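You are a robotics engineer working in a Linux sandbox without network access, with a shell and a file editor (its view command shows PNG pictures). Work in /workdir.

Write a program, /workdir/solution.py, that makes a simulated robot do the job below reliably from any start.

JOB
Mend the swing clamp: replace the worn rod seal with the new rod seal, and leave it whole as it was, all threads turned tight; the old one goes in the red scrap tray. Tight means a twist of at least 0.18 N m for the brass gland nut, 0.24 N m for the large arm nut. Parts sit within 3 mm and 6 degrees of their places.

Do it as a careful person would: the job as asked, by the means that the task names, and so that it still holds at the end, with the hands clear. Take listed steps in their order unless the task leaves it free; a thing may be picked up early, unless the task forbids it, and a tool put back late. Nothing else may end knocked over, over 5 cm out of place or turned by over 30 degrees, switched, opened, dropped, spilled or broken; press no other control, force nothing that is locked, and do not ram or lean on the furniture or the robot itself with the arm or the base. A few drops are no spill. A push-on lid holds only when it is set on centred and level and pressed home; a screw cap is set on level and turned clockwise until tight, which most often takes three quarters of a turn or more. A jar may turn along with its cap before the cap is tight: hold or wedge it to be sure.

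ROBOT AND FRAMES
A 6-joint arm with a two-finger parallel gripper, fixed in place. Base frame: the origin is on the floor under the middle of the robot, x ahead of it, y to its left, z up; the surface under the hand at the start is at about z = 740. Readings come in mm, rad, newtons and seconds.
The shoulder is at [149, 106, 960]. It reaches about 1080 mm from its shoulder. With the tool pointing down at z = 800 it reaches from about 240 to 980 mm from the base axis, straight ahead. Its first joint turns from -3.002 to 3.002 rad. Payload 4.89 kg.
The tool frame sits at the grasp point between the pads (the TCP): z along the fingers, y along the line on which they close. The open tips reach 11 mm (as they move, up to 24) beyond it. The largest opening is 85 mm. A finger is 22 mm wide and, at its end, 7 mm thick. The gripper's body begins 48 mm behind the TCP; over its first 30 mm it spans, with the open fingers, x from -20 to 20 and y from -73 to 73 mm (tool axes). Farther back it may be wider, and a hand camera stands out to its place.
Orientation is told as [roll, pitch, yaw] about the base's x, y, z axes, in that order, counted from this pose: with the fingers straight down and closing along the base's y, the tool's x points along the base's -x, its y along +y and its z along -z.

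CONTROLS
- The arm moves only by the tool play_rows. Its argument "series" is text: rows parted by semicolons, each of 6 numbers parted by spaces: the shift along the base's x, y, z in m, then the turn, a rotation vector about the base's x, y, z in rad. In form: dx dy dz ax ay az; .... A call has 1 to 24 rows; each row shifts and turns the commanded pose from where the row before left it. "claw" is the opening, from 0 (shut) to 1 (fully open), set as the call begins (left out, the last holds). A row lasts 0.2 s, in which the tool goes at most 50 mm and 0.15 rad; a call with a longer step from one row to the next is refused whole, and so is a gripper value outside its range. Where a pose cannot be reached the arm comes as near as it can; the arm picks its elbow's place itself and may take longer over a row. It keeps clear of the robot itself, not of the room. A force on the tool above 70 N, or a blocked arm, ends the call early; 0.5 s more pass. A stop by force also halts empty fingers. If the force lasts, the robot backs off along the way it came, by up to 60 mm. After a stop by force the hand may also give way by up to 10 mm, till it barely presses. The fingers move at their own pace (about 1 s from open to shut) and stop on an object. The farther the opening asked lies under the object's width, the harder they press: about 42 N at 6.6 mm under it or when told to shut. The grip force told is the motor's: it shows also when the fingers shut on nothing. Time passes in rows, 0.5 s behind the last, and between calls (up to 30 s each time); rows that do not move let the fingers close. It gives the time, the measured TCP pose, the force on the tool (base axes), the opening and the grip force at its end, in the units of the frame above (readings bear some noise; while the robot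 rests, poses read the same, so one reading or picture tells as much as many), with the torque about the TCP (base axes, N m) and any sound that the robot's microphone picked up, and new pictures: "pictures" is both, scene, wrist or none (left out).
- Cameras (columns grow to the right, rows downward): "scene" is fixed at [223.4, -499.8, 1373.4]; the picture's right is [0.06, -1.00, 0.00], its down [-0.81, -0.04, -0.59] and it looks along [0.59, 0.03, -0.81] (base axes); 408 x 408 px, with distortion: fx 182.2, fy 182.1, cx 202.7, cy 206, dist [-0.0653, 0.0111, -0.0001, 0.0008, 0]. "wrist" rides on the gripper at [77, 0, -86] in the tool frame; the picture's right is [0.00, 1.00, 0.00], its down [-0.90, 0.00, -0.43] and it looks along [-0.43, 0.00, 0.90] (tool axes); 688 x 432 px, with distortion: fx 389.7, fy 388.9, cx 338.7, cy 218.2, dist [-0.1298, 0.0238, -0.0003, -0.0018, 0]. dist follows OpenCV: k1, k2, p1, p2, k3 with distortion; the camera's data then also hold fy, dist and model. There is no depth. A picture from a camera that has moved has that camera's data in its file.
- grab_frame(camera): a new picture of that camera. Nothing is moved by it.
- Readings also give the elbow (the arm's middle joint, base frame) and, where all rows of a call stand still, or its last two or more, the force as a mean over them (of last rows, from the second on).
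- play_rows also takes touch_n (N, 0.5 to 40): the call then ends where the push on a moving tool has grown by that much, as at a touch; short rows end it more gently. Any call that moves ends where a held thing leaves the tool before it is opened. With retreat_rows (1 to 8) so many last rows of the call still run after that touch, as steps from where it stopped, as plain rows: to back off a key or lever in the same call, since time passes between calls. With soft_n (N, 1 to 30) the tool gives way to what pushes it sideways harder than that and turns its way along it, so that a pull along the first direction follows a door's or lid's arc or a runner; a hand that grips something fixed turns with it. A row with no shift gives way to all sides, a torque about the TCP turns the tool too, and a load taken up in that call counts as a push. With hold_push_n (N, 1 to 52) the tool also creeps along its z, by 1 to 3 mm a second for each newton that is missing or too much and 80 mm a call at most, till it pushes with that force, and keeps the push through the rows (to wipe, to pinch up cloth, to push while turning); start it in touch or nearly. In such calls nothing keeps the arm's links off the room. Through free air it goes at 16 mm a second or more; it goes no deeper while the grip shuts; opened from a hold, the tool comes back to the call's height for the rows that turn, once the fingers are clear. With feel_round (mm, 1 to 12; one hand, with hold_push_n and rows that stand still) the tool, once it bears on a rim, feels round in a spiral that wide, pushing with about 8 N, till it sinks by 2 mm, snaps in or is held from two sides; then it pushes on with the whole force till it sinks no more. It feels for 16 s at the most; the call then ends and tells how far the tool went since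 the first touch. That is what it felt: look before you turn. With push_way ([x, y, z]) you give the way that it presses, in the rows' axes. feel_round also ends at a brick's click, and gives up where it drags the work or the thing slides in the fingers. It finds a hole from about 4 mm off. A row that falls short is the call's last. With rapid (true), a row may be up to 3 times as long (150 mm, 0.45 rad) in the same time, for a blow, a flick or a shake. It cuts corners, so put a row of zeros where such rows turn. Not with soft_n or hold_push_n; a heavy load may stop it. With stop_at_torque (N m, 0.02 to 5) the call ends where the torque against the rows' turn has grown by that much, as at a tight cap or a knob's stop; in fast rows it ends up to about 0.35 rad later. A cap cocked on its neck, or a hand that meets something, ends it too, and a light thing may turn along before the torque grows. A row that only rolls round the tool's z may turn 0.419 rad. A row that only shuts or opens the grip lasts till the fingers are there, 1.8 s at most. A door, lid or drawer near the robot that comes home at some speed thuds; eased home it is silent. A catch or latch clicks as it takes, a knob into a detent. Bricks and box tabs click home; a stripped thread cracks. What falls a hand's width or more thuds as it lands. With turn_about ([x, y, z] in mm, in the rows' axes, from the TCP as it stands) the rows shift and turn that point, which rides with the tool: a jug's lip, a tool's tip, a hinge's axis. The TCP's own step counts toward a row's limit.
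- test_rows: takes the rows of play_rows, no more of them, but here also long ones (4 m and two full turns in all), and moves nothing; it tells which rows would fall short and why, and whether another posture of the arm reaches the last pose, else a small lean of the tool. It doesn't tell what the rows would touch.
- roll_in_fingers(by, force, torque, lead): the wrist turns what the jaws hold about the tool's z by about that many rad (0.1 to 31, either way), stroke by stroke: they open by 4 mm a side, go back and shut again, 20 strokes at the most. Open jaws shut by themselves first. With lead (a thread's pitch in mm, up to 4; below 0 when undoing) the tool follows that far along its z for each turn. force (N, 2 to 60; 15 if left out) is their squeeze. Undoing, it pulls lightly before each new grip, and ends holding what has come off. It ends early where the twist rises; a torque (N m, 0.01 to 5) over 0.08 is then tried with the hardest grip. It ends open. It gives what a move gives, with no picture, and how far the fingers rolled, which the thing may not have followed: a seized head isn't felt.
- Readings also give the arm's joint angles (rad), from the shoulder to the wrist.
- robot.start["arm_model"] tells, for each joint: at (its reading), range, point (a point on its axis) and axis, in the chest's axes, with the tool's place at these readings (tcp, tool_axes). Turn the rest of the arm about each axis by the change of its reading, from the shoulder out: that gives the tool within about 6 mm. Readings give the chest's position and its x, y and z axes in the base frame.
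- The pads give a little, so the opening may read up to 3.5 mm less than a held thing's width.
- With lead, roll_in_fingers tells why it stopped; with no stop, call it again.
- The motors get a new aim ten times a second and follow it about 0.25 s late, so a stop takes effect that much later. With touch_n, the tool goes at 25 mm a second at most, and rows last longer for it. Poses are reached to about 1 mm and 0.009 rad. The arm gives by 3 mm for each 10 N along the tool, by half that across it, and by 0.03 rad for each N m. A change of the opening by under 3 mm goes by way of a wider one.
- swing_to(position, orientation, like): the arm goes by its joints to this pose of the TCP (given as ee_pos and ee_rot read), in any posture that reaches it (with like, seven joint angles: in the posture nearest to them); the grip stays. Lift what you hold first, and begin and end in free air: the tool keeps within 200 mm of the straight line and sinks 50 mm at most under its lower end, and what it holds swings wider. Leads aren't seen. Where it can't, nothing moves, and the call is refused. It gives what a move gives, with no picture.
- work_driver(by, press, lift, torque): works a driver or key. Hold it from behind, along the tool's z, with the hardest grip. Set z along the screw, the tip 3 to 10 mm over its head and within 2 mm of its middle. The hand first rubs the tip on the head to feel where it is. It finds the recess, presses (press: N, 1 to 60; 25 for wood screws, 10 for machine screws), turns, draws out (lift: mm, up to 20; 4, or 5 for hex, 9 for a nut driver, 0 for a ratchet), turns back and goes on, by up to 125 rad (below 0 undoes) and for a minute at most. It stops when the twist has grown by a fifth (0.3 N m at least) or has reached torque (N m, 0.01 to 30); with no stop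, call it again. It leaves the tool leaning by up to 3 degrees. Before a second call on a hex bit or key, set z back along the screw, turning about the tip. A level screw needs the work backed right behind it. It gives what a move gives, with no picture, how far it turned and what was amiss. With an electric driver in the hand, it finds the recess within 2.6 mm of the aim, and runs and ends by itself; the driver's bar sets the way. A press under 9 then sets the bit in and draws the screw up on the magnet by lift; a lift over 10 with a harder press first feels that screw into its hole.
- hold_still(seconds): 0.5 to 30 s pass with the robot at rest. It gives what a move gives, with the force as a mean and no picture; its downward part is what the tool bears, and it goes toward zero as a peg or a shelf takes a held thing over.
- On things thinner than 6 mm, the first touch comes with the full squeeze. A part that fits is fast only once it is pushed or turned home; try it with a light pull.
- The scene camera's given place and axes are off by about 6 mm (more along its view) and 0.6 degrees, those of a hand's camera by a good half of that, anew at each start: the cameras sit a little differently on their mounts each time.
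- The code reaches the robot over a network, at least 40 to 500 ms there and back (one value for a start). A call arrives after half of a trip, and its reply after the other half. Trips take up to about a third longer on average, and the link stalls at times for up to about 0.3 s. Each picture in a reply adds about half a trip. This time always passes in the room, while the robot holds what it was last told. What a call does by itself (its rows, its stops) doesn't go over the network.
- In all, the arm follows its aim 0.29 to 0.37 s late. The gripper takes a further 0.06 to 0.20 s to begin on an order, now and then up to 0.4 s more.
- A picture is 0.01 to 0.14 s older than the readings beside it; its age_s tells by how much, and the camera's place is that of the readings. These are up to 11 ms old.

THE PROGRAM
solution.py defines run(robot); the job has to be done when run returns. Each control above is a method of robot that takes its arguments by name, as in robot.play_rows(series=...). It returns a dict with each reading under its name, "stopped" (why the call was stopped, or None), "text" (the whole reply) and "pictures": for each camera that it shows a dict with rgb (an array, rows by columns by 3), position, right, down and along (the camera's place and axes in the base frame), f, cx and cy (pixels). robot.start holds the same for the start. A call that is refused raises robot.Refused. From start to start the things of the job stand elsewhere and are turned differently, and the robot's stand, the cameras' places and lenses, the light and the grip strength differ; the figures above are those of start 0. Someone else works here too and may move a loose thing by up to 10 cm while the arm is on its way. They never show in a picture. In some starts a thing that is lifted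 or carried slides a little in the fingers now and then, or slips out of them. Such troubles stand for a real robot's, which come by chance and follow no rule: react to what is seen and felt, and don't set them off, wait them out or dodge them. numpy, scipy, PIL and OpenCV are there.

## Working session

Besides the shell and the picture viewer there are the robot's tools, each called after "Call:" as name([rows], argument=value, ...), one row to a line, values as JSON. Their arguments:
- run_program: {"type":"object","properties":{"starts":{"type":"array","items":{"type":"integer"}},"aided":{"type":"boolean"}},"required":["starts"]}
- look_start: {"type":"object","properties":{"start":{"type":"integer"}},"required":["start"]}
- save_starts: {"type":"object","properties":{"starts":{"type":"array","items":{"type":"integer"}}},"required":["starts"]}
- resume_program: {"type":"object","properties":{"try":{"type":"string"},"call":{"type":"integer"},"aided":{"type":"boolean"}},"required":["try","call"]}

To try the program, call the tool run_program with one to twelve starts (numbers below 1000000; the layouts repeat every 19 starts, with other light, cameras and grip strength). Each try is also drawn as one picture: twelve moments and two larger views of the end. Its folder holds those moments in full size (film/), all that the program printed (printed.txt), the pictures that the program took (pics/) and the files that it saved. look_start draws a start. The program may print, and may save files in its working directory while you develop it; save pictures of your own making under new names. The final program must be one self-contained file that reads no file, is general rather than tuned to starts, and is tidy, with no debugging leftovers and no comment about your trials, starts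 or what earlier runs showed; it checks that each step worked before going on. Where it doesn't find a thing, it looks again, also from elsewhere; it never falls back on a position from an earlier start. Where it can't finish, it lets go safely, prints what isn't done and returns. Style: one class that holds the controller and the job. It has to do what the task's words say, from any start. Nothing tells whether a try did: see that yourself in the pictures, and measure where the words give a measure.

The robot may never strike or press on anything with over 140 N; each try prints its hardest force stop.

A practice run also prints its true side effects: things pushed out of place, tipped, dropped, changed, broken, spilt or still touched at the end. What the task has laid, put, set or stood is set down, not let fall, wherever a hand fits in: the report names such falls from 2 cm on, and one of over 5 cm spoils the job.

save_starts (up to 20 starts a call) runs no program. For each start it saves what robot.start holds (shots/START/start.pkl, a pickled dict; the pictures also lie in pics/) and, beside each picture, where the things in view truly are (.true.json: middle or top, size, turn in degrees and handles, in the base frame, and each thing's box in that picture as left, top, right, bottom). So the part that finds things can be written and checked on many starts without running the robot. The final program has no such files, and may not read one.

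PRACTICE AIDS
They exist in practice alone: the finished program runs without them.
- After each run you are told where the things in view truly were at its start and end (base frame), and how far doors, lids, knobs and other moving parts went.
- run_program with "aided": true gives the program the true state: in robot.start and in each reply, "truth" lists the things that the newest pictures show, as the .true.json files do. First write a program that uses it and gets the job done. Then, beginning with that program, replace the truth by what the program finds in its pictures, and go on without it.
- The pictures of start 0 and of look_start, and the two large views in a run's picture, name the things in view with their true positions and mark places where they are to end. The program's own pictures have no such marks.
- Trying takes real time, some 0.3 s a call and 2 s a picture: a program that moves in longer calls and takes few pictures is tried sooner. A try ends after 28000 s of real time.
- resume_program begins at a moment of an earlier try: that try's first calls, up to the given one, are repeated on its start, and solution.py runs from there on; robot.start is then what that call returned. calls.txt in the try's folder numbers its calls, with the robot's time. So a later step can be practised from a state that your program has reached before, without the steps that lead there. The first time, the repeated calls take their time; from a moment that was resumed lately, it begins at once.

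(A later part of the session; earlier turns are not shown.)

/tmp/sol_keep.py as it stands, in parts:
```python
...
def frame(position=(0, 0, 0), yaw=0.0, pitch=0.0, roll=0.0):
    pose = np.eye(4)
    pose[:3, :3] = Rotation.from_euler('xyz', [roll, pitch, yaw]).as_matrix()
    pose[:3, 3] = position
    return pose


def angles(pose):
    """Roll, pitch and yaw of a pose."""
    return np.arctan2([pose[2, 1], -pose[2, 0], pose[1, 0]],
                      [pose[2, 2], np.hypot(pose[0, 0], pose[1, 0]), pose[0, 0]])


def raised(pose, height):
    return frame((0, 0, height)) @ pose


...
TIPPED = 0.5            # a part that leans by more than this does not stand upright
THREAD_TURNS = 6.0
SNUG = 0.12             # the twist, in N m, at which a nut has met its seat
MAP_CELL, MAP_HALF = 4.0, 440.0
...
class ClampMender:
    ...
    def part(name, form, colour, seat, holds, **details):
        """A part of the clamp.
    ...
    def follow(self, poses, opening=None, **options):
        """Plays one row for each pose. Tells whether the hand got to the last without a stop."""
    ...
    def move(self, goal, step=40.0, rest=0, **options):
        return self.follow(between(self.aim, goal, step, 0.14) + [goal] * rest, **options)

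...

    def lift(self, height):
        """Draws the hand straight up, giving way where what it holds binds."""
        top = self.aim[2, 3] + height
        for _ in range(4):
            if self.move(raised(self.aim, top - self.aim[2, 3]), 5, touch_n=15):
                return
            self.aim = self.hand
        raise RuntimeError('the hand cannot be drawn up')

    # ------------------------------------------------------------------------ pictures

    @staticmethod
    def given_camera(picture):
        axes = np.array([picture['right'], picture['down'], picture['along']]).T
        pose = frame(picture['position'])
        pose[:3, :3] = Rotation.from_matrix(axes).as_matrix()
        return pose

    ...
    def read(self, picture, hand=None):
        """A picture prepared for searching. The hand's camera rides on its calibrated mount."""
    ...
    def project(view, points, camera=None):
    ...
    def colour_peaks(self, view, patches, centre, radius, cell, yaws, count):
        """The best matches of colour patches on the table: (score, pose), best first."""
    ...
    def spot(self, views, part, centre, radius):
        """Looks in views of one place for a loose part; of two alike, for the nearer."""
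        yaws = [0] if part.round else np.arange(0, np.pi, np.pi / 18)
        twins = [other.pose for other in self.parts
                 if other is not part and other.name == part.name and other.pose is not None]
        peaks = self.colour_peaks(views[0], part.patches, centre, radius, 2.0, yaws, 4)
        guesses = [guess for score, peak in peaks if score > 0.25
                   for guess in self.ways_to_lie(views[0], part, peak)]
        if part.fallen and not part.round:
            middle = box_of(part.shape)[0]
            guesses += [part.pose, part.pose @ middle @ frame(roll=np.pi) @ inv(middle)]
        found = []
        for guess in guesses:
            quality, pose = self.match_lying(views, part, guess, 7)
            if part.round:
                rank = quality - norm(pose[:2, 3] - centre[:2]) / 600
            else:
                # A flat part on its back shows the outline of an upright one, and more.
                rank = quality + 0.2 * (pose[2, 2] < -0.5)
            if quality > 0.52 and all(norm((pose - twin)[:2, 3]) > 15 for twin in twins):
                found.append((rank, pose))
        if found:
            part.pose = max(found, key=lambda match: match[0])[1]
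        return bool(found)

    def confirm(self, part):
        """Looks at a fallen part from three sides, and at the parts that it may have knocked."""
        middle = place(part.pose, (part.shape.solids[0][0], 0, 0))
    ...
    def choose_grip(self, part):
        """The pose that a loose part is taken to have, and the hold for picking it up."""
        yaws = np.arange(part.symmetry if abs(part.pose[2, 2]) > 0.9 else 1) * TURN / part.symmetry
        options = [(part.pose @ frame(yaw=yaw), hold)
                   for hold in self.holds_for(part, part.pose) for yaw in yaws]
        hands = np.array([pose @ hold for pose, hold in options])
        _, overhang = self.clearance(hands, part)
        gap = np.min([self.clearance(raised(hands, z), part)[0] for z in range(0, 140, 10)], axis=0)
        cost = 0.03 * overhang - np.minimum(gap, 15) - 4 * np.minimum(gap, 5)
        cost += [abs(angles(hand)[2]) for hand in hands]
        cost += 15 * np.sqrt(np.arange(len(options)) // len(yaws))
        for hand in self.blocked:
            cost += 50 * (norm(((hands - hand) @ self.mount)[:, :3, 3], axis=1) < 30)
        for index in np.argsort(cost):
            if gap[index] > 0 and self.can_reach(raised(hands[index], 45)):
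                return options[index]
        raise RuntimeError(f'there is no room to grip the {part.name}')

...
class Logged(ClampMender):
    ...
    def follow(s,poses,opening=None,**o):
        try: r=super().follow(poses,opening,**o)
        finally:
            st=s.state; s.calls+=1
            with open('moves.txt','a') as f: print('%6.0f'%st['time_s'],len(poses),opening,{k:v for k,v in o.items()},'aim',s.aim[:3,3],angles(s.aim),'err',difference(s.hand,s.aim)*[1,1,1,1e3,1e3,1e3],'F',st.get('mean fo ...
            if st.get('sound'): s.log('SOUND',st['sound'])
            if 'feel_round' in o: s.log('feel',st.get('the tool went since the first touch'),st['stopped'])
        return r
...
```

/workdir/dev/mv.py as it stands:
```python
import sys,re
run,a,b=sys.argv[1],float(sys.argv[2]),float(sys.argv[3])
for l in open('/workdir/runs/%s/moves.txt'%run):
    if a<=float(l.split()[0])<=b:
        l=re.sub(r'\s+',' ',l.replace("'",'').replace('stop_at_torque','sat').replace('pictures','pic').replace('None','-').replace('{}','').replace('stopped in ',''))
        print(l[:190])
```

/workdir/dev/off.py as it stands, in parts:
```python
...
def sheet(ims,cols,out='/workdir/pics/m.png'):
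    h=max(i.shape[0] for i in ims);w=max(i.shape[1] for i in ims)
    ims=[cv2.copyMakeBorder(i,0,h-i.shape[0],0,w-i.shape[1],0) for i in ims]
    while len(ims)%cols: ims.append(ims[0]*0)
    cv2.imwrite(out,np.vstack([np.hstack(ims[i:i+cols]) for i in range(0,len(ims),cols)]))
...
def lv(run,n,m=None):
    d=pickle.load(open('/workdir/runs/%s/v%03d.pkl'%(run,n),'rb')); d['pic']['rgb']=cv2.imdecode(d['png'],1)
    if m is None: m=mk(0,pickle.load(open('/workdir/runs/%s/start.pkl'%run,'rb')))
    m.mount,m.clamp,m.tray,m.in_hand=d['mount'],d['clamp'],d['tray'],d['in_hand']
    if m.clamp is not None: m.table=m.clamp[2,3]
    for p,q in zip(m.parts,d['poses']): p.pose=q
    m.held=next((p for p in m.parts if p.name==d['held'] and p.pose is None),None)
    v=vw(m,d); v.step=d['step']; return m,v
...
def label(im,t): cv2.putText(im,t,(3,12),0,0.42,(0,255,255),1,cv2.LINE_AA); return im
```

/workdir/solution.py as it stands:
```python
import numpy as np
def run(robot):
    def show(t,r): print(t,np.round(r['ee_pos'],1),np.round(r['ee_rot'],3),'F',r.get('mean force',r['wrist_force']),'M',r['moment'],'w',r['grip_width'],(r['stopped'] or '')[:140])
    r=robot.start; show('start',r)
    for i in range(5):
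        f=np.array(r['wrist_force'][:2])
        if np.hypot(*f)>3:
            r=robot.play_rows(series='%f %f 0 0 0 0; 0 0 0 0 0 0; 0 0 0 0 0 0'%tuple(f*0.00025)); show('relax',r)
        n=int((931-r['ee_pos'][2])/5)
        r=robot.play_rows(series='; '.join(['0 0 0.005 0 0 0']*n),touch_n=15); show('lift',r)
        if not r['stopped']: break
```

```bash
cd /workdir; cp /tmp/sol_keep.py solution.py; python3 - <<'EOF'
s=open('dev/main.py').read()
old=s[s.index('    def lift(self'):s.index('    # ------------------------------------------------------------------------ pictures')]
new='''    def lift(self, height):
        """Draws the hand straight up, giving way sideways where what it holds binds."""
        top = self.aim[2, 3] + height
        for _ in range(6):
            push = np.multiply(self.state['wrist_force'], (1, 1, 0))
            if norm(push) > 3:
                self.follow([frame(GIVE * push) @ self.aim] * 3)
            if self.move(raised(self.aim, top - self.aim[2, 3]), 5, touch_n=15):
                return
        raise RuntimeError('the hand cannot be drawn up')

'''
s=s.replace(old,new)
s=s.replace("THREAD_TURNS = 6.0\n","GIVE = 0.25             # mm that the hand and a held part yield to each newton from the side\nTHREAD_TURNS = 6.0\n")
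s=s.replace('''        if found:
            part.pose = max(found, key=lambda match: match[0])[1]
        return bool(found)
''','''        if found:
            pose = max(found, key=lambda match: match[0])[1]
            end_for_end = part.symmetry == 2 and pose[:3, 1] @ part.pose[:3, 1] < 0
            part.pose = pose @ frame(yaw=np.pi * end_for_end)
        return bool(found)
''')
s=s.replace('''        cost += 15 * np.sqrt(np.arange(len(options)) // len(yaws))
''','''        rank, turn = np.divmod(np.arange(len(options)), len(yaws))
        cost += 15 * np.sqrt(rank) + 30 * turn * (not part.round)
''')
open('dev/main.py','w').write(s)
EOF
grep -v share runs/037_start104/log.txt | awk '$1>=714 && $1<=930' | grep -E "PRINT|RECOVER|slid|q0\.[6-9]" | cut -c1-170 | head -60; python3 dev/mv.py 037_start104 725 760
```

```text
   714   fit v31 height_on_seat PLATE q0.99 [ 839.97 -269.75  806.53] [ 0.   -0.    0.25] gland pla err [-0.03  0.25  0.53] yaw -90.0 tilt 0
   721   fit v32 match_lying GLAND_NUT q0.85 [ 850.85 -427.48  739.86] [ 0. -0.  0.] brass gla err [-0.15 -0.48 -0.14] yaw -40.0 tilt 0
   724   fit v33 match_lying GLAND_NUT q0.79 [ 850.76 -427.22  739.87] [ 0. -0. 90.] brass gla err [-0.24 -0.22 -0.13] yaw -40.0 tilt 0
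   733 PRINT Setback: the brass gland nut slipped out of the fingers.
   733 RECOVER
   739   fit v34 match_lying GLAND_NUT q0.61 [ 849.04 -484.32  747.15] [  0.    57.87 128.13] brass gla err [2.33 0.67 0.94] yaw -49.0 tilt 90
   739   fit v34 match_lying GLAND_NUT q0.61 [ 847.83 -469.41  747.08] [   0.     57.87 -123.54] brass gla err [1.62 3.24 0.86] yaw -49.0 tilt 90
   739   fit v34 match_lying GLAND_NUT q0.77 [ 838.31 -470.03  746.92] [  0.    57.87 -55.02] brass gla err [0.68 2.73 0.71] yaw -49.0 tilt 90
   739   fit v34 match_lying GLAND_NUT q0.65 [ 834.33 -469.87  747.3 ] [  0.    57.87 -33.88] brass gla err [-1.34  4.88  1.09] yaw -49.0 tilt 90
   739   fit v34 match_lying GLAND_NUT q0.84 [ 835.1  -485.07  751.76] [ 0.   90.   41.73] brass gla err [-0.18 -0.08  0.76] yaw -49.0 tilt 90
   739   fit v34 match_lying GLAND_NUT q0.85 [ 835.15 -485.13  751.76] [ 0.   90.   42.25] brass gla err [-0.19 -0.08  0.76] yaw -49.0 tilt 90
   739   fit v34 match_lying GLAND_NUT q0.62 [ 846.17 -481.09  751.69] [  0.    90.   125.95] brass gla err [-1.11  5.19  0.69] yaw -49.0 tilt 90
   739   fit v34 match_lying GLAND_NUT q0.62 [ 847.87 -479.54  751.65] [  0.    90.   139.62] brass gla err [-0.98  5.3   0.65] yaw -49.0 tilt 90
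   739   fit v34 match_lying GLAND_NUT q0.68 [ 848.66 -473.33  751.6 ] [   0.     90.   -139.34] brass gla err [-0.17 -0.2   0.6 ] yaw -49.0 tilt 90
   739   fit v34 match_lying GLAND_NUT q0.70 [ 848.54 -473.17  751.7 ] [   0.     90.   -138.89] brass gla err [-0.24 -0.09  0.7 ] yaw -49.0 tilt 90
   739   fit v34 match_lying GLAND_NUT q0.63 [ 832.44 -468.59  751.82] [  0.    90.   -25.55] brass gla err [-1.44  6.53  0.82] yaw -49.0 tilt 90
   739   fit v34 match_lying GLAND_NUT q0.61 [ 840.52 -473.12  757.95] [180.   0. 180.] brass gla err [-1.48  5.88 -2.05] yaw -49.0 tilt 90
   755   fit v37 match_lying GLAND_NUT q0.64 [ 843.15 -478.63  740.32] [ 0. -0.  0.] brass gla err [ 1.15  0.37 -1.68] yaw -49.0 tilt 90
   755   fit v37 match_lying GLAND_NUT q0.62 [ 850.92 -482.81  745.95] [  0.    57.87 153.16] brass gla err [ 2.12 -0.37 -0.26] yaw -49.0 tilt 90
   755   fit v37 match_lying GLAND_NUT q0.75 [ 835.48 -485.36  750.79] [ 0.   90.   40.93] brass gla err [ 0.28 -0.47 -0.21] yaw -49.0 tilt 90
   755   fit v37 match_lying GLAND_NUT q0.75 [ 835.53 -485.42  750.81] [ 0.   90.   41.41] brass gla err [ 0.28 -0.47 -0.19] yaw -49.0 tilt 90
   755   fit v37 match_lying GLAND_NUT q0.63 [ 852.88 -470.16  750.8 ] [   0.     90.   -139.01] brass gla err [ 4.09  2.94 -0.2 ] yaw -49.0 tilt 90
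   755   fit v37 match_lying GLAND_NUT q0.63 [ 852.83 -470.08  750.8 ] [   0.     90.   -138.56] brass gla err [ 4.08  2.96 -0.2 ] yaw -49.0 tilt 90
   755 PRINT Setback: a place is out of reach.
   755 RECOVER
   763   fit v38 match_lying GLAND_NUT q0.63 [ 843.64 -478.67  739.73] [ 0. -0.  0.] brass gla err [ 1.64  0.33 -2.27] yaw -49.0 tilt 90
   763   fit v38 match_lying GLAND_NUT q0.62 [ 837.66 -485.4   747.06] [ 0.   57.87 54.8 ] brass gla err [ 0.05 -0.17  0.84] yaw -49.0 tilt 90
   763   fit v38 match_lying GLAND_NUT q0.62 [ 844.22 -486.63  747.52] [  0.    57.87 100.16] brass gla err [ 0.87 -0.13  1.3 ] yaw -49.0 tilt 90
   763   fit v38 match_lying GLAND_NUT q0.63 [ 847.64 -485.45  747.13] [  0.    57.87 124.94] brass gla err [ 1.27 -0.21  0.92] yaw -49.0 tilt 90
   763   fit v38 match_lying GLAND_NUT q0.60 [ 850.47 -483.26  747.04] [  0.    57.87 149.28] brass gla err [ 1.92 -0.36  0.83] yaw -49.0 tilt 90
   763   fit v38 match_lying GLAND_NUT q0.66 [ 838.24 -470.74  746.93] [  0.    57.87 -60.39] brass gla err [0.   1.64 0.71] yaw -49.0 tilt 90
   763   fit v38 match_lying GLAND_NUT q0.62 [ 836.61 -471.76  747.19] [  0.    57.87 -46.2 ] brass gla err [-0.12  1.74  0.97] yaw -49.0 tilt 90
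   763   fit v38 match_lying GLAND_NUT q0.87 [ 834.89 -485.13  751.77] [ 0.   90.   39.99] brass gla err [-0.21 -0.35  0.77] yaw -49.0 tilt 90
   763   fit v38 match_lying GLAND_NUT q0.88 [ 835.17 -485.45  751.69] [ 0.   90.   42.58] brass gla err [-0.2  -0.37  0.69] yaw -49.0 tilt 90
   763   fit v38 match_lying GLAND_NUT q0.62 [ 850.2  -485.83  751.53] [  0.    90.   132.61] brass gla err [ 2.1  -0.2   0.53] yaw -49.0 tilt 90
   763   fit v38 match_lying GLAND_NUT q0.65 [ 852.07 -469.78  751.79] [   0.     90.   -137.05] brass gla err [3.48 3.09 0.79] yaw -49.0 tilt 90
   763   fit v38 match_lying GLAND_NUT q0.64 [ 836.91 -470.93  751.72] [  0.    90.   -55.82] brass gla err [-0.04  0.62  0.72] yaw -49.0 tilt 90
   763   fit v38 match_lying GLAND_NUT q0.60 [ 835.76 -470.77  751.77] [  0.    90.   -46.43] brass gla err [-0.04  1.71  0.77] yaw -49.0 tilt 90
   763   fit v38 match_lying GLAND_NUT q0.90 [ 728.92 -464.71  751.64] [ 0.   90.    0.71] clamp arm err [  6.92 -27.6    3.64] yaw 0.0 tilt 6
   763   fit v38 match_lying GLAND_NUT q0.65 [ 746.87 -464.65  751.69] [   0.     90.   -179.64] clamp arm err [  6.87 -27.71   3.69] yaw 0.0 tilt 6
   763   fit v38 match_lying GLAND_NUT q0.66 [ 727.69 -465.18  768.58] [ 0.   90.   -0.36] clamp arm err [  5.69 -28.24  20.58] yaw 0.0 tilt 6
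   763   fit v38 match_lying GLAND_NUT q0.61 [ 745.6  -473.56  768.67] [   0.     90.   -178.33] clamp arm err [  5.6  -36.83  20.67] yaw 0.0 tilt 6
   763   fit v38 match_lying GLAND_NUT q0.78 [ 728.3  -430.31  751.62] [ 0.   90.    0.47] clamp arm err [6.3  6.76 3.62] yaw 0.0 tilt 6
   763   fit v38 match_lying GLAND_NUT q0.65 [ 746.35 -429.68  751.64] [   0.     90.   -179.34] clamp arm err [6.35 7.22 3.64] yaw 0.0 tilt 6
   763   fit v38 match_lying GLAND_NUT q0.62 [ 726.91 -421.52  768.71] [ 0.  90.   3.1] clamp arm err [ 4.89 15.97 20.71] yaw 0.0 tilt 6
   782   fit v41 match_lying GLAND_NUT q0.60 [ 842.87 -478.91  740.74] [ 0. -0.  0.] brass gla err [ 0.87  0.09 -1.26] yaw -49.0 tilt 90
   782   fit v41 match_lying GLAND_NUT q0.61 [ 851.12 -482.45  745.48] [  0.    57.87 154.92] brass gla err [ 2.22 -0.21 -0.74] yaw -49.0 tilt 90
   782   fit v41 match_lying GLAND_NUT q0.74 [ 835.33 -485.51  750.8 ] [ 0.   90.   41.91] brass gla err [ 0.03 -0.49 -0.2 ] yaw -49.0 tilt 90
   782   fit v41 match_lying GLAND_NUT q0.74 [ 835.37 -485.53  750.83] [ 0.   90.   42.27] brass gla err [ 0.03 -0.48 -0.17] yaw -49.0 tilt 90
   782   fit v41 match_lying GLAND_NUT q0.60 [ 834.98 -471.26  751.5 ] [  0.    90.   -44.39] brass gla err [-0.59  1.45  0.5 ] yaw -49.0 tilt 90
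   782   fit v41 match_lying GLAND_NUT q0.62 [ 834.54 -471.81  751.71] [  0.    90.   -41.61] brass gla err [-0.73  1.21  0.71] yaw -49.0 tilt 90
   794   fit v42 match_lying GLAND_NUT q0.64 [ 835.02 -485.09  751.4 ] [ 0.   90.   39.36] brass gla err [-0.03 -0.38  0.4 ] yaw -49.0 tilt 90
   810   fit v43 measure_hold GLAND_NUT q0.65 [ 793.7  -402.21  919.44] [-0.13 60.93 -0.3 ] brass gla err [-2.43 -0.24  0.82] yaw -142.0 tilt 59
   810   fit v43 measure_hold GLAND_NUT q0.68 [ 793.15 -402.38  919.77] [-0.16 63.68 -0.32] brass gla err [-2.79 -0.4   0.76] yaw -142.0 tilt 59
   810   slid brass gland nut True [-1.64 -0.15  2.52  0.    5.13  0.  ]
   832   fit v44 match_lying GLAND_NUT q0.61 [ 805.81 -400.96  739.77] [ 0. -0.  0.] brass gla err [-1.19  1.04 -2.23] yaw -142.0 tilt 58
   832   fit v44 match_lying GLAND_NUT q0.71 [ 799.1  -402.79  747.27] [ 0.   57.87  1.8 ] brass gla err [-0.28 -0.55  1.06] yaw -142.0 tilt 58
   832   fit v44 match_lying GLAND_NUT q0.61 [ 799.56 -404.35  747.38] [ 0.   57.87 12.09] brass gla err [ 0.02 -0.75  1.17] yaw -142.0 tilt 58
   832   fit v44 match_lying GLAND_NUT q0.61 [ 801.51 -410.46  747.08] [ 0.   57.87 71.65] brass gla err [-3.09 -1.22  0.86] yaw -142.0 tilt 58
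   832   fit v44 match_lying GLAND_NUT q0.61 [ 815.36 -407.53  747.1 ] [  0.    57.87 149.83] brass gla err [ 1.77 -1.7   0.89] yaw -142.0 tilt 58
 726 3 - aim [ 850.76 -427.22 791.87] [ 0. -0. 0.] err [ 0.94 -0.28 -0.57 -3. -2.01 4. ] F [0.11, -0.5, -0.44] M [-0.03, 0.0, 0.03] w 39.8 g 0.1 
 728 7 - {touch_n: 4.0} aim [ 850.76 -427.22 766.87] [ 0. -0. 0.] err [-0.06 -0.48 -1.07 -2. -2. 4. ] F [0.0, -0.1, -0.5] M [0.01, 0.0, -0.02] w 39.8 g 0.1 
 730 1 0 aim [ 850.76 -427.22 766.87] [ 0. -0. 0.] err [ 0.84 -0.28 -0.67 -3. -2.01 4. ] F [-0.13, -0.29, 0.49] M [0.0, -0.03, -0.01] w 23.6 g 45.2 
 731 3 - {touch_n: 15} aim [ 850.76 -427.22 781.87] [ 0. -0. 0.] err [ 0.34 -0.18 -0.87 -2. -2. 4. ] F [-0.5, 0.9, 0.7] M [-0.01, -0.01, 0.02] w 23.6 g 45.0 
 733 4 - aim [ 850.76 -427.22 941.86] [-0.06 -0.11 0. ] err [ 0.34 -0.98 -0.56 -1.76 4.51 1.8 ] F [-0.2, -0.3, 0.3] M [-0.01, 0.02, 0.0] w 10.1 g 0.8 
 735 4 85 aim [ 847.06 -428.94 950.21] [ 0. -0. 0.] err [-0.86 1.34 -0.61 -1.99 -7. 1.99] F [-0.65, 0.47, 0.42] M [0.02, 0.01, 0.04] w 84.8 g 0.0 
 737 3 - aim [ 847.06 -428.94 950.21] [ 0. -0. 0.] err [-0.86 1.34 -0.51 -1.99 -7. 1.99] F [-0.04, 0.11, -0.15] M [0.03, 0.03, 0.0] w 84.8 g 0.1 
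 738 3 - aim [ 847.06 -428.94 950.21] [ 0. -0. 0.] err [-1.56 1.04 -0.51 -2.02 -6.99 -7.01] F [0.1, 0.22, -0.1] M [0.01, -0.02, -0.01] w 84.8 g 0.0 
 739 1 - {pic: wrist} aim [ 847.06 -428.94 950.21] [ 0. -0. 0.] err [-1.66 1.04 -0.51 -2.02 -6.99 -7.01] F [-0.11, 0.05, -0.06] M [0.03, 0.0, 0.03] w 84.8 g 0.0 
 743 6 85 aim [ 795.23 -484.35 941.86] [ 0. -0.2 0. ] err [-0.53 -0.65 -0.26 -0.97 5. -5.2 ] F [0.03, -0.17, -0.09] M [-0.03, -0.04, -0.02] w 84.8 g 0.1 
 744 1 - {pic: wrist} aim [ 795.23 -484.35 941.86] [ 0. -0.2 0. ] err [-0.43 -0.55 -0.36 -0.97 5. -5.2 ] F [0.43, 0.35, -0.19] M [-0.02, 0.0, -0.03] w 84.8 g 0.1 
 747 12 85 aim [ 825.22 -446.46 941.86] [ 0. -0.2 -1.3] err [-0.02 -0.44 -0.16 5.34 -0.57 -5.61] F [-0.06, 0.31, 0.2] M [-0.03, 0.0, -0.02] w 84.8 g 0.0 
 748 1 - {pic: wrist} aim [ 825.22 -446.46 941.86] [ 0. -0.2 -1.3] err [-0.02 -0.44 -0.06 5.34 -0.57 -5.61] F [0.0, 0.06, -0.24] M [0.01, -0.01, -0.02] w 84.8 g 0.0 
 754 22 85 aim [ 804.88 -510.47 941.96] [-0.11 -0.16 1.32] err [-0.28 0.07 0.64 -0.4 -1.97 -2.93] F [-0.25, 0.11, 0.2] M [0.0, -0.01, 0.04] w 84.8 g 0.1 
 755 1 - {pic: wrist} aim [ 804.88 -510.47 941.96] [-0.11 -0.16 1.32] err [-0.28 0.17 0.44 -0.41 -1.97 -4.93] F [0.09, -0.11, 0.04] M [-0.01, 0.0, -0.01] w 84.8 g 0.1 
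```

```bash
cd /workdir; grep -v share runs/037_start119/log.txt | awk '$1>=1274 && $1<=1640' | grep -E "PRINT|RECOVER|slid|q0\.[7-9]" | cut -c1-170 | head -70; python3 dev/mv.py 037_start119 1280 1640 | cut -c1-110 | awk '{print}' | grep -E "touch|pic| 0 aim" | head -90
```

```text
  1274   fit v43 height_on_seat ARM q0.93 [ 889.54 -319.9   866.88] [ 0.  -0.   0.3] clamp arm err [-0.46 -0.09  0.38] yaw -90.0 tilt 0
  1279   fit v44 match_lying ARM_NUT q0.91 [ 805.99 -175.46  739.3 ] [ 0. -0.  0.] large arm err [-0.01  0.54 -0.7 ] yaw 157.0 tilt 0
  1291 PRINT Setback: the large arm nut slipped out of the fingers.
  1291 RECOVER
  1295   fit v46 match_lying ARM_NUT q0.71 [ 802.94 -128.    739.17] [ 0. -0.  0.] large arm err [-1.06 -0.   -0.83] yaw -157.0 tilt 180
  1295   fit v46 match_lying ARM_NUT q0.77 [ 803.24 -127.75  759.26] [180.   0. 180.] large arm err [-0.76  0.25 -0.74] yaw -157.0 tilt 180
  1318   fit v49 match_lying ARM_NUT q0.88 [ 803.63 -127.49  758.34] [180.   0. 180.] large arm err [-0.37  0.51 -1.66] yaw -157.0 tilt 180
  1348   fit v51 measure_hold ARM_NUT q0.74 [ 782.17 -189.34  928.66] [178.67  77.91  88.63] large arm err [ 0.16 -0.12 -0.44] yaw -28.0 tilt 103
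  1348   fit v51 measure_hold ARM_NUT q0.76 [ 782.19 -189.22  929.32] [178.54  79.02  88.49] large arm err [ 0.19 -0.03  0.42] yaw -28.0 tilt 103
  1348   fit v51 measure_hold ARM_NUT q0.72 [ 782.19 -189.35  928.24] [178.66  78.09  88.61] large arm err [ 0.19 -0.14 -0.82] yaw -28.0 tilt 103
  1348   slid large arm nut True [ 0.35 -0.04  0.99  0.    1.77 -0.  ]
  1420 PRINT Setback: there is no room to grip the large arm nut.
  1420 RECOVER
  1450   fit v62 match_lying ARM_NUT q0.90 [ 781.83 -185.27  754.36] [  0.    90.   -90.15] large arm err [-0.19  0.73 -0.64] yaw 0.0 tilt 90
  1474   fit v65 match_lying ARM_NUT q0.84 [ 781.93 -185.34  753.79] [  0.    90.   -90.06] large arm err [-0.08  0.66 -1.21] yaw 0.0 tilt 90
  1510   slid large arm nut True [-0.    0.28  0.81  0.    2.97 -0.  ]
  1533   fit v68 match_lying ARM_NUT q0.81 [ 789.93 -128.43  739.32] [ 0. -0.  0.] large arm err [-0.07  0.57 -0.68] yaw 158.0 tilt 0
  1550   fit v71 match_lying ARM_NUT q0.76 [ 789.82 -128.17  739.81] [ 0. -0.  0.] large arm err [-0.18  0.83 -0.19] yaw 158.0 tilt 0
  1580   fit v73 measure_hold ARM_NUT q0.82 [ 890.42 -319.44  913.7 ] [ -0.44   0.24 135.34] large arm err [ 0.33  0.53 -1.3 ] yaw -112.0 tilt 0
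  1580   fit v73 measure_hold ARM_NUT q0.77 [ 890.11 -318.82  912.98] [ -0.52  -0.02 135.34] large arm err [ 0.04  1.11 -2.02] yaw -112.0 tilt 0
  1580   fit v73 measure_hold ARM_NUT q0.80 [ 890.21 -319.05  913.24] [ -0.5    0.05 135.34] large arm err [ 0.14  0.89 -1.76] yaw -112.0 tilt 0
  1580   slid large arm nut True [ 0.55  0.05 -0.83 -0.    0.3  -0.  ]
 1282 1 - {pic: wrist} aim [ 805.99 -175.46 811.3 ] [ 0. -0. -0.04] err [ 0.11 0.06 -1. -3.72 7.15 -0.41] F [-
 1286 7 - {touch_n: 4.0} aim [ 805.93 -175.65 766.3 ] [ 0. 0. -0.04] err [-1.73 -2.35 -0.5 -2.72 7.11 -0.41] F
 1288 1 0 aim [ 805.93 -175.65 766.3 ] [ 0. 0. -0.04] err [-1.73 -2.45 -0.4 -2.72 7.11 -0.41] F [0.02, -0.17, 
 1289 3 - {touch_n: 15} aim [ 805.93 -175.65 781.3 ] [ 0. 0. -0.04] err [-1.93 -2.35 -0. -2.72 7.11 -0.41] F [
 1295 1 - {pic: wrist} aim [ 804.53 -178.11 942.88] [ 0. -0. 0.] err [-0.23 -0.89 -0.28 2. -2. 0. ] F [0.1, -0
 1305 1 - {pic: wrist} aim [ 771.35 -127.55 941.3 ] [ 0. -0.2 0. ] err [-1.05 0.55 -1.2 0. 3. -1. ] F [0.15, -
 1311 1 - {pic: wrist} aim [794.91 -96.97 941.3 ] [ 0. -0.2 -1.3] err [-0.01 -0.73 0.2 0.96 0.27 1. ] F [-0.32
 1318 1 - {pic: wrist} aim [ 794.51 -158.42 941.3 ] [-0. -0.2 1.3] err [ 0.29 -0.08 0. -0.08 -4.04 1.2 ] F [-0
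 1331 28 51 {touch_n: 8} aim [ 792.43 -127.49 811.61] [ 0. -0.55 -0. ] err [-0.13 -0.41 0.59 -0. 0. 0. ] F [-0
 1332 1 - {pic: wrist} aim [ 792.43 -127.49 811.61] [ 0. -0.55 -0. ] err [-0.13 -0.41 0.69 -0. 0. 0. ] F [-0.2
 1334 6 - {touch_n: 8} aim [ 792.55 -127.73 791.88] [ 0. -0.55 -0. ] err [-0.05 0.03 -0.38 -0. 0. 0. ] F [-0.0
 1336 7 - {touch_n: 4.0} aim [ 792.55 -127.73 766.88] [ 0. -0.55 -0. ] err [-0.15 -1.87 0.02 -0. 0. 0. ] F [-0
 1337 1 0 aim [ 792.55 -127.73 766.88] [ 0. -0.55 -0. ] err [-0.15 -1.77 0.12 -0. 0. 0. ] F [0.0, 0.31, 0.29] 
 1339 3 - {touch_n: 15} aim [ 792.55 -127.73 781.88] [ 0. -0.55 -0. ] err [ 0.85 -1.67 0.42 -0. 0. 0. ] F [0.1
 1348 1 - {pic: wrist} aim [ 782.01 -184.27 941.3 ] [0. 0.8 1.57] err [ 0.09 -0.23 0.5 -1.02 -4.87 -1.77] F [-
 1356 30 - {touch_n: 8} aim [ 781.97 -185.17 806.06] [0. 0.8 1.57] err [-0.27 0.97 1.74 -1.02 -4.87 -1.77] F [
 1361 16 - {touch_n: 3.0} aim [ 781.97 -185.17 771.2 ] [-0. 0.8 1.57] err [ 0.03 0.47 0. -1.02 -4.87 -1.77] F 
 1364 6 - {touch_n: 15} aim [ 781.97 -185.17 801.2 ] [-0. 0.8 1.57] err [ 0.33 -0.53 -0.1 0.99 4.88 -1.82] F [
 1371 1 - {pic: wrist} aim [ 781.79 -189.25 942.88] [ 0. -0. 0.] err [ 0.31 -0.35 0.12 3. 0. 0. ] F [-0.09, -0
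 1378 1 - {pic: wrist} aim [ 846.13 -306.25 941.3 ] [ 0. -0.2 0. ] err [ 0.87 -0.25 -1.1 0. -2. 4. ] F [-0.06,
 1382 1 - {pic: wrist} aim [ 870.08 -275.17 941.3 ] [ 0. -0.2 -1.3] err [ 0.52 0.37 0.1 4.21 -3.91 4.99] F [0.
 1388 1 - {pic: wrist} aim [ 869.68 -337.64 941.3 ] [-0. -0.2 1.3] err [-0.18 -0.36 -0.6 6.83 2.16 -1.19] F [-
 1401 1 - {pic: wrist} aim [ 750.98 -306.7 1048.9 ] [ 0. -0. -0.09] err [ 0.82 -0.2 -0.6 -4.98 0.47 -4.08] F [
 1410 1 - {pic: wrist} aim [ 852.9 -283.34 941.3 ] [ 0. -0.2 0. ] err [ 0.2 0.14 -0.3 1.96 -3. 3.4 ] F [0.31, 
 1414 1 - {pic: wrist} aim [ 874.24 -255.68 941.3 ] [ 0. -0.2 -1.3] err [-0.54 0.38 1.1 -1.4 -2.42 1.4 ] F [-0
 1420 1 - {pic: wrist} aim [ 873.85 -311.29 941.3 ] [-0. -0.2 1.3] err [ 0.35 0.39 0. 5.26 -3.49 1.6 ] F [-0.1
 1433 1 - {pic: wrist} aim [ 890.01 -319.72 939.3 ] [ 0. -0. 2.06] err [ 0.19 -0.98 0.6 -2.7 0.84 -2.2 ] F [0.
 1443 1 - {pic: wrist} aim [ 890.01 -319.72 939.3 ] [ 0. -0. -2.66] err [-0.31 -0.98 -0.1 0.1 -4.47 0.19] F [-
 1450 1 - {pic: wrist} aim [ 868.21 -288.13 942.88] [ 0. -0. 0.] err [-0.91 0.23 -0.88 -4. -0.01 7. ] F [0.2, 
 1463 1 - {pic: wrist} aim [ 747.46 -185.06 941.3 ] [ 0. -0.2 0. ] err [-0.26 -0.74 0.5 -1.96 -1. -4.4 ] F [-0
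 1468 1 - {pic: wrist} aim [ 772.84 -152.09 941.3 ] [ 0. -0.2 -1.3] err [-0.24 0.19 -0.2 -1.75 2.57 -0.6 ] F [
 1474 1 - {pic: wrist} aim [ 772.44 -218.33 941.3 ] [-0. -0.2 1.3] err [ 0.46 -0.67 1.1 -0.88 -6.88 -4.39] F [
 1489 27 51 {touch_n: 8} aim [ 781.92 -195.34 820.22] [ 0. -0. -1.57] err [-1.42 -0.96 1.18 -5. -0. 2.84] F [-
 1491 1 - {pic: wrist} aim [ 781.92 -195.34 820.22] [ 0. -0. -1.57] err [ 0.68 0.04 -0.92 3.02 4.99 -6.16] F [
 1493 6 - {touch_n: 8} aim [ 782.13 -195.48 800.44] [ 0. -0. -1.56] err [ 1.77 -0.52 -1.24 3.95 5.04 -2.05] F 
 1498 7 - {touch_n: 4.0} aim [ 782.13 -195.48 775.44] [ 0. 0. -1.56] err [-1.73 -0.12 -0.44 7.02 -1.93 -1.07] 
 1499 1 0 aim [ 782.13 -195.48 775.44] [ 0. 0. -1.56] err [-1.73 -0.12 -0.14 7.04 -3.93 -1.07] F [0.05, 0.06, 
 1501 3 - {touch_n: 15} aim [ 782.13 -195.48 790.44] [ 0. 0. -1.56] err [-1.33 -0.92 0.76 7.02 -1.93 -1.07] F 
 1510 1 - {pic: wrist} aim [ 794.84 -127.71 941.3 ] [ 0. -0.55 0. ] err [ 0.16 0.61 -1.2 -1.71 -0. 1.95] F [-0
 1518 29 - {touch_n: 8} aim [ 795. -127.99 808.43] [ 0. -0.55 -0. ] err [ 0.2 1.69 -0.53 -1.71 -0. 1.95] F [0.
 1523 16 - {touch_n: 3.0} aim [ 795. -127.99 772.4 ] [ 0. -0.55 -0. ] err [ 0.3 -0.91 0. 5.97 4. 3.65] F [0.3,
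 1527 6 - {touch_n: 15} aim [ 795. -127.99 802.4 ] [ 0. -0.55 -0. ] err [ 0.2 -0.71 0. 5.97 4. 3.65] F [0.2, 0
 1533 1 - {pic: wrist} aim [ 797.16 -128.28 942.88] [ 0. -0. 0.] err [ 0.14 -0.02 0.52 2. 7. -0.01] F [0.0, 0.
 1540 1 - {pic: wrist} aim [ 747.91 -128.23 941.3 ] [ 0. -0.2 0. ] err [-0.31 0.13 0.3 0. 3. 0. ] F [0.06, 0.0
 1544 1 - {pic: wrist} aim [778.88 -87.89 941.3 ] [ 0. -0.2 -1.3] err [ 0.32 0.69 -0.1 4.38 -0.82 -1.61] F [-0
 1550 1 - {pic: wrist} aim [ 778.49 -168.86 941.3 ] [-0. -0.2 1.3] err [-0.29 0.56 -0.8 -2.89 0.81 -3. ] F [0.
 1562 28 51 {touch_n: 8} aim [ 789.82 -128.17 811.81] [ 0. -0. 0.48] err [ 1.58 0.17 -1.21 -2.7 0.84 -0.02] F 
 1564 1 - {pic: wrist} aim [ 789.82 -128.17 811.81] [ 0. -0. 0.48] err [-0.62 -0.03 -0.01 -2.7 0.84 -0.02] F [
 1566 6 - {touch_n: 8} aim [ 789.72 -128.91 792.03] [ 0. -0. 0.48] err [-1.32 -1.79 0.97 -2.7 0.84 -0.02] F [-
 1570 7 - {touch_n: 4.0} aim [ 789.72 -128.91 767.03] [ 0. -0. 0.48] err [-0.62 1.41 -1.73 -2.7 0.84 -0.02] F 
 1571 1 0 aim [ 789.72 -128.91 767.03] [ 0. -0. 0.48] err [-0.52 1.41 -1.23 1.77 0.93 -0.02] F [0.1, -0.12, 0.
 1572 3 - {touch_n: 15} aim [ 789.72 -128.91 782.03] [ 0. -0. 0.48] err [-1.52 1.31 -2.23 0.84 2.7 -0.02] F [0
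 1580 1 - {pic: wrist} aim [ 890.01 -319.72 939.3 ] [ 0. -0. 2.06] err [ 0.49 -0.18 1. 3.17 -1.71 4.8 ] F [0.0
 1585 10 - {touch_n: 2.5} aim [ 890.32 -320.12 917.6 ] [ 0. -0.01 2.06] err [-0.22 0.12 0. 3.7 3.07 -3.18] F [
```

```bash
cd /workdir; grep -A2 -E "fit v(52|55|56|59) " runs/037_start119/log.txt | grep -A2 -E "q0\.[5-9]" | cut -c1-150 | head -70; cd dev; python3 - <<'EOF'
from off import *
ims=[]
for n in (52,53,56,62):
    m,v=lv('037_start119',n); ims.append(label(v.rgb[:,:,::-1].copy(),str(n)))
sheet(ims,2)
EOF
```

```text
  1371   fit v52 match_lying ARM_NUT q0.50 [ 858.65 -306.63  758.11] [ 0.   49.85 -8.25] new rod s err [-23.79  12.27 -44.44] yaw 104.0 tilt 0
  1371       share dark 1.00
  1371   fit v52 match_lying ARM_NUT q0.42 [ 861.15 -320.24  758.27] [ 0.   49.85 33.57] new rod s err [-22.48   3.98 -44.29] yaw 104.0 tilt 0
--
  1371   fit v52 match_lying ARM_NUT q0.53 [ 878.55 -306.46  758.22] [   0.     49.85 -150.73] new rod s err [-18.12   9.8  -44.33] yaw 104.0 tilt 0
  1371       share dark 1.00
  1371   fit v52 match_lying ARM_NUT q0.42 [ 875.02 -307.39  758.29] [   0.     49.85 -124.71] new rod s err [-19.33   6.33 -44.27] yaw 104.0 tilt 0
--
  1371   fit v52 match_lying ARM_NUT q0.50 [ 882.48 -297.74  765.2 ] [   0.     90.   -133.73] new rod s err [-14.43  15.03 -43.8 ] yaw 104.0 tilt 0
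  1371       share dark 1.00
  1371   fit v52 match_lying ARM_NUT q0.40 [ 874.34 -302.03  765.13] [   0.     90.   -107.48] new rod s err [-18.66   8.43 -43.87] yaw 104.0 tilt 0
--
  1371   fit v52 match_lying ARM_NUT q0.53 [ 881.28 -323.52  764.9 ] [   0.     90.   -132.41] new rod s err [-15.47 -10.9  -44.1 ] yaw 104.0 tilt 0
  1371       share dark 0.00
  1371   fit v52 match_lying ARM_NUT q0.00 [ 870.66 -318.11  765.1 ] [  0.    90.   -73.96] new rod s err [-16.58  -7.72 -43.9 ] yaw 104.0 tilt 0
--
  1388   fit v55 match_lying ARM_NUT q0.52 [ 878.54 -286.81  765.07] [  0.    90.   -64.27] new rod s err [ -7.12  24.19 -43.93] yaw 104.0 tilt 0
  1388       share dark 0.00
  1388   fit v55 match_lying ARM_NUT q0.46 [ 874.59 -289.34  765.46] [  0.    90.   -47.26] new rod s err [ -8.62  23.32 -43.54] yaw 104.0 tilt 0
--
  1401   fit v56 match_lying ARM_NUT q0.57 [1166.34 -416.71  739.4 ] [ 0. -0.  0.] brass gla err [276.34 -50.71 -83.6 ] yaw -94.0 tilt 0
  1401       share wood 0.00
  1401       share dark 0.33
  1401   fit v56 match_lying ARM_NUT q0.52 [1145.42 -409.74  748.16] [ 0.   49.85  1.02] brass gla err [263.06 -43.6  -78.39] yaw -94.0 tilt 0
  1401       share wood 0.00
  1401       share dark 0.71
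--
  1401   fit v56 match_lying ARM_NUT q0.55 [1168.78 -417.62  748.05] [  0.    49.85 166.21] brass gla err [271.36 -49.79 -78.5 ] yaw -94.0 tilt 0
  1401       share wood 0.00
  1401       share dark 0.56
  1401   fit v56 match_lying ARM_NUT q0.60 [1168.58 -417.59  748.12] [  0.    49.85 164.49] brass gla err [271.22 -49.55 -78.43] yaw -94.0 tilt 0
  1401       share wood 0.00
  1401       share dark 0.56
--
  1401   fit v56 match_lying ARM_NUT q0.59 [1149.69 -405.36  748.11] [  0.    49.85 -49.34] brass gla err [264.67 -45.16 -78.44] yaw -94.0 tilt 0
  1401       share wood 0.00
  1401       share dark 0.83
--
  1401   fit v56 match_lying ARM_NUT q0.50 [1168.21 -419.9   755.3 ] [  0.    90.   141.44] brass gla err [270.39 -47.67 -77.7 ] yaw -94.0 tilt 0
  1401       share wood 0.00
  1401       share dark 0.59
  1401   fit v56 match_lying ARM_NUT q0.54 [1173.3  -411.82  754.99] [  0.    90.   168.33] brass gla err [273.5  -43.8  -78.01] yaw -94.0 tilt 0
  1401       share wood 0.00
  1401       share dark 0.41
  1401   fit v56 match_lying ARM_NUT q0.52 [1165.01 -411.06  755.31] [   0.     90.   -138.72] brass gla err [267.5  -51.66 -77.69] yaw -94.0 tilt 0
  1401       share wood 0.00
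  1401       share dark 0.65
--
  1401   fit v56 match_lying ARM_NUT q0.54 [1152.02 -406.47  755.41] [  0.    90.   -43.68] brass gla err [269.25 -47.38 -77.59] yaw -94.0 tilt 0
  1401       share wood 0.00
  1401       share dark 0.60
  1401   fit v56 match_lying ARM_NUT q0.50 [1149.92 -411.    755.37] [  0.    90.   -21.17] brass gla err [269.24 -48.61 -77.63] yaw -94.0 tilt 0
  1401       share wood 0.00
  1401       share dark 0.61
--
  1401   fit v56 match_lying ARM_NUT q0.54 [ 886.96 -301.53  755.  ] [  0.    90.   135.69] new rod s err [-10.2   25.46 -54.  ] yaw 104.0 tilt 0
  1401       share wood 0.00
  1401       share dark 1.00
--
  1401   fit v56 match_lying ARM_NUT q0.51 [ 881.9  -300.09  758.17] [  0.    49.85 136.3 ] new rod s err [-13.62  25.19 -44.38] yaw 104.0 tilt 0
  1401       share dark 1.00
  1401   fit v56 match_lying ARM_NUT q0.00 [ 894.11 -296.63  758.15] [  0.    49.85 166.04] new rod s err [ -3.31  25.22 -44.4 ] yaw 104.0 tilt 0
--
  1401   fit v56 match_lying ARM_NUT q0.50 [ 878.41 -304.26  765.16] [  0.    90.   103.97] new rod s err [-14.    25.45 -43.84] yaw 104.0 tilt 0
  1401       share dark 1.00
  1401   fit v56 match_lying ARM_NUT q0.57 [ 884.84 -302.92  765.13] [  0.    90.   137.41] new rod s err [-12.53  23.85 -43.87] yaw 104.0 tilt 0
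  1401       share dark 1.00
  1401   fit v56 match_lying ARM_NUT q0.41 [ 884.69 -297.78  765.11] [  0.    90.   166.39] new rod s err [-15.03  24.57 -43.89] yaw 104.0 tilt 0
--
  1401   fit v56 match_lying ARM_NUT q0.55 [ 878.53 -283.6   764.92] [  0.    90.   -75.78] new rod s err [ -9.02  26.71 -44.08] yaw 104.0 tilt 0
```

View /workdir/pics/m.png

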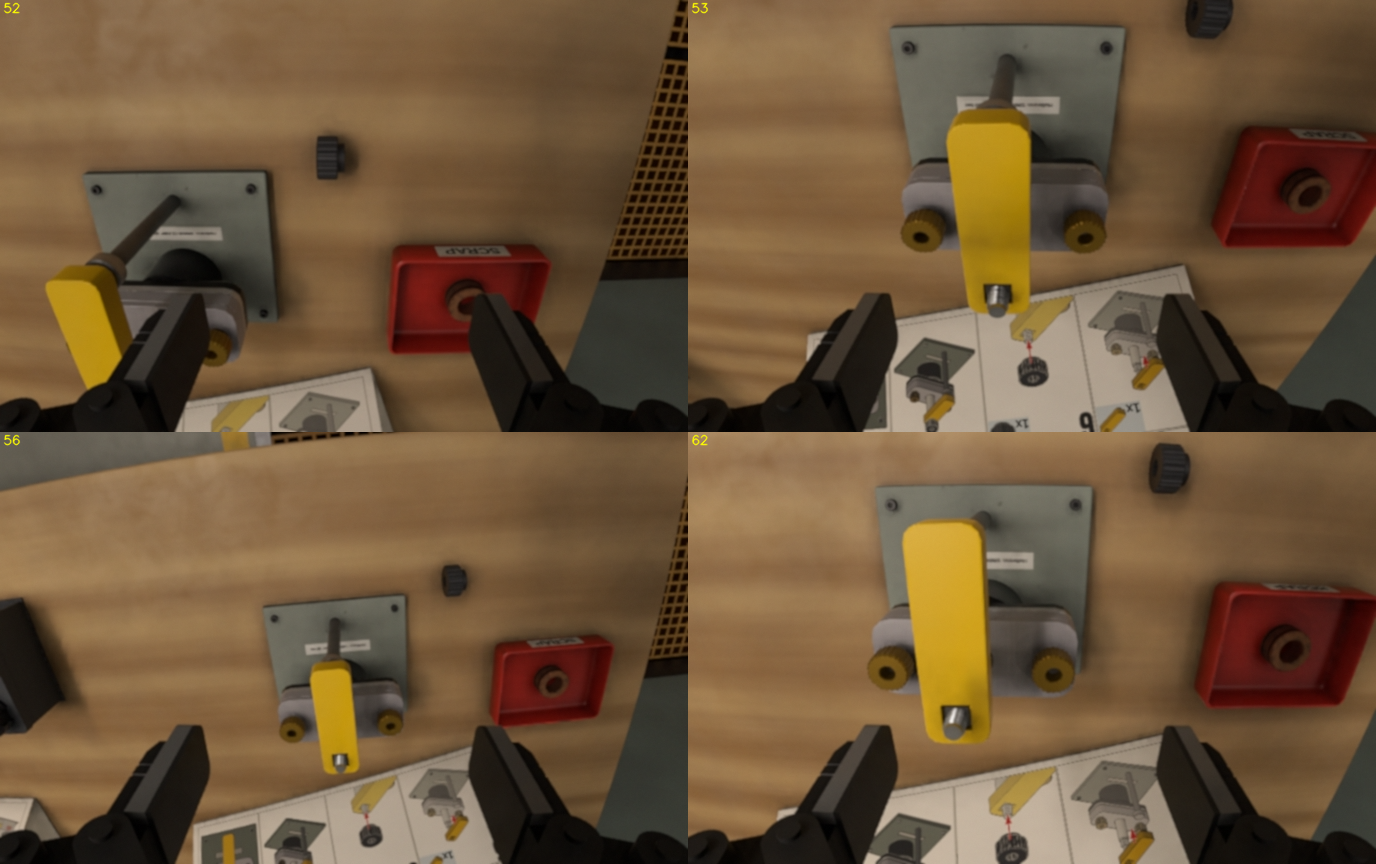

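```bash
cd /workdir; grep -E "fit v52 " runs/037_start119/log.txt | grep "large arm" | cut -c1-150 | head -40; cd dev; python3 - <<'EOF'
from off import *
for n in (52,56):
    m,v=lv('037_start119',n); p=m.arm_nut; p.fallen=True
    print(p.pose[:3,3],np.degrees(angles(p.pose)))
    c=np.r_[p.pose[:2,3],m.table]
    print([(round(float(s),2),q[:2,3]) for s,q in m.colour_peaks(v,p.patches,c,150 if n==52 else 450,2.0,[0],4)])
    cv2.imwrite('/workdir/pics/d%d.png'%n,v.colours['dark']*255)
EOF
```

```text
[ 782.09 -189.45  758.73] [178.51  79.17  88.44]
[(0.69, array([ 880.09, -313.45])), (0.67, array([ 888.09, -121.45])), (0.66, array([882.09, -49.45])), (0.65, array([ 882.09, -339.45]))]
[ 782.09 -189.45  758.73] [178.51  79.17  88.44]
[(0.79, array([1160.09, -417.45])), (0.76, array([ 888.09, -285.45])), (0.74, array([942.09, -35.45])), (0.69, array([ 936.09, -115.45]))][ WARN:0@0.236] global loadsave.cpp:1063 imwrite_ Unsupported depth image for selected encoder is fallbacked to CV_8U.
```

```bash
cd /workdir/dev; python3 - <<'EOF'
from off import *
ims=[]
for n in (52,56):
    m,v=lv('037_start119',n)
    ims.append(cv2.cvtColor((v.colours['dark']*255).astype(np.uint8),cv2.COLOR_GRAY2BGR))
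    px=m.project(v,np.array([[782,-186,755.]]))[0].astype(int)
    level = np.log(cv2.GaussianBlur(v.rgb.astype(np.float32), (0, 0), 0.9) + 6)
    tones = np.dstack([np.diff(level, axis=2), level[..., 1]])
    woody = (np.abs(tones[..., 0] + 0.21) < 0.14) & (np.abs(tones[..., 1] + 0.36) < 0.2)&(tones[...,2]>4)
    wood=np.median(tones[woody],axis=0); print(px,wood,(tones-wood)[px[1]-6:px[1]+6,px[0]-6:px[0]+6].reshape(-1,3).mean(0))
    p=m.arm_nut; c=np.r_[p.pose[:2,3],m.table]
    print([(round(float(s),2),q[:2,3]) for s,q in m.colour_peaks(v,p.patches,c,150 if n==52 else 450,2.0,[0],10)])
sheet(ims,2)
EOF
```

```text
[343 158] [-0.26 -0.39  4.59] [ 0.12  0.23 -0.94]
[(0.69, array([ 880.09, -313.45])), (0.67, array([ 888.09, -121.45])), (0.66, array([882.09, -49.45])), (0.65, array([ 882.09, -339.45])), (0.64, array([ 784.09, -199.45])), (0.63, array([ 906.09, -257.45])), (0.6, array([ 932.09, -119.45])), (0.56, array([ 884.09, -293.45]))]
[462 148] [-0.25 -0.39  4.66] [ 0.16  0.3  -0.93]
[(0.79, array([1160.09, -417.45])), (0.76, array([ 888.09, -285.45])), (0.74, array([942.09, -35.45])), (0.69, array([ 936.09, -115.45])), (0.69, array([ 884.09, -117.45])), (0.67, array([1064.09,   68.55])), (0.65, array([ 784.09, -193.45])), (0.63, array([886.09, -37.45])), (0.6, array([936.09,  96.55])), (0.58, array([934.09,  70.55]))]
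```

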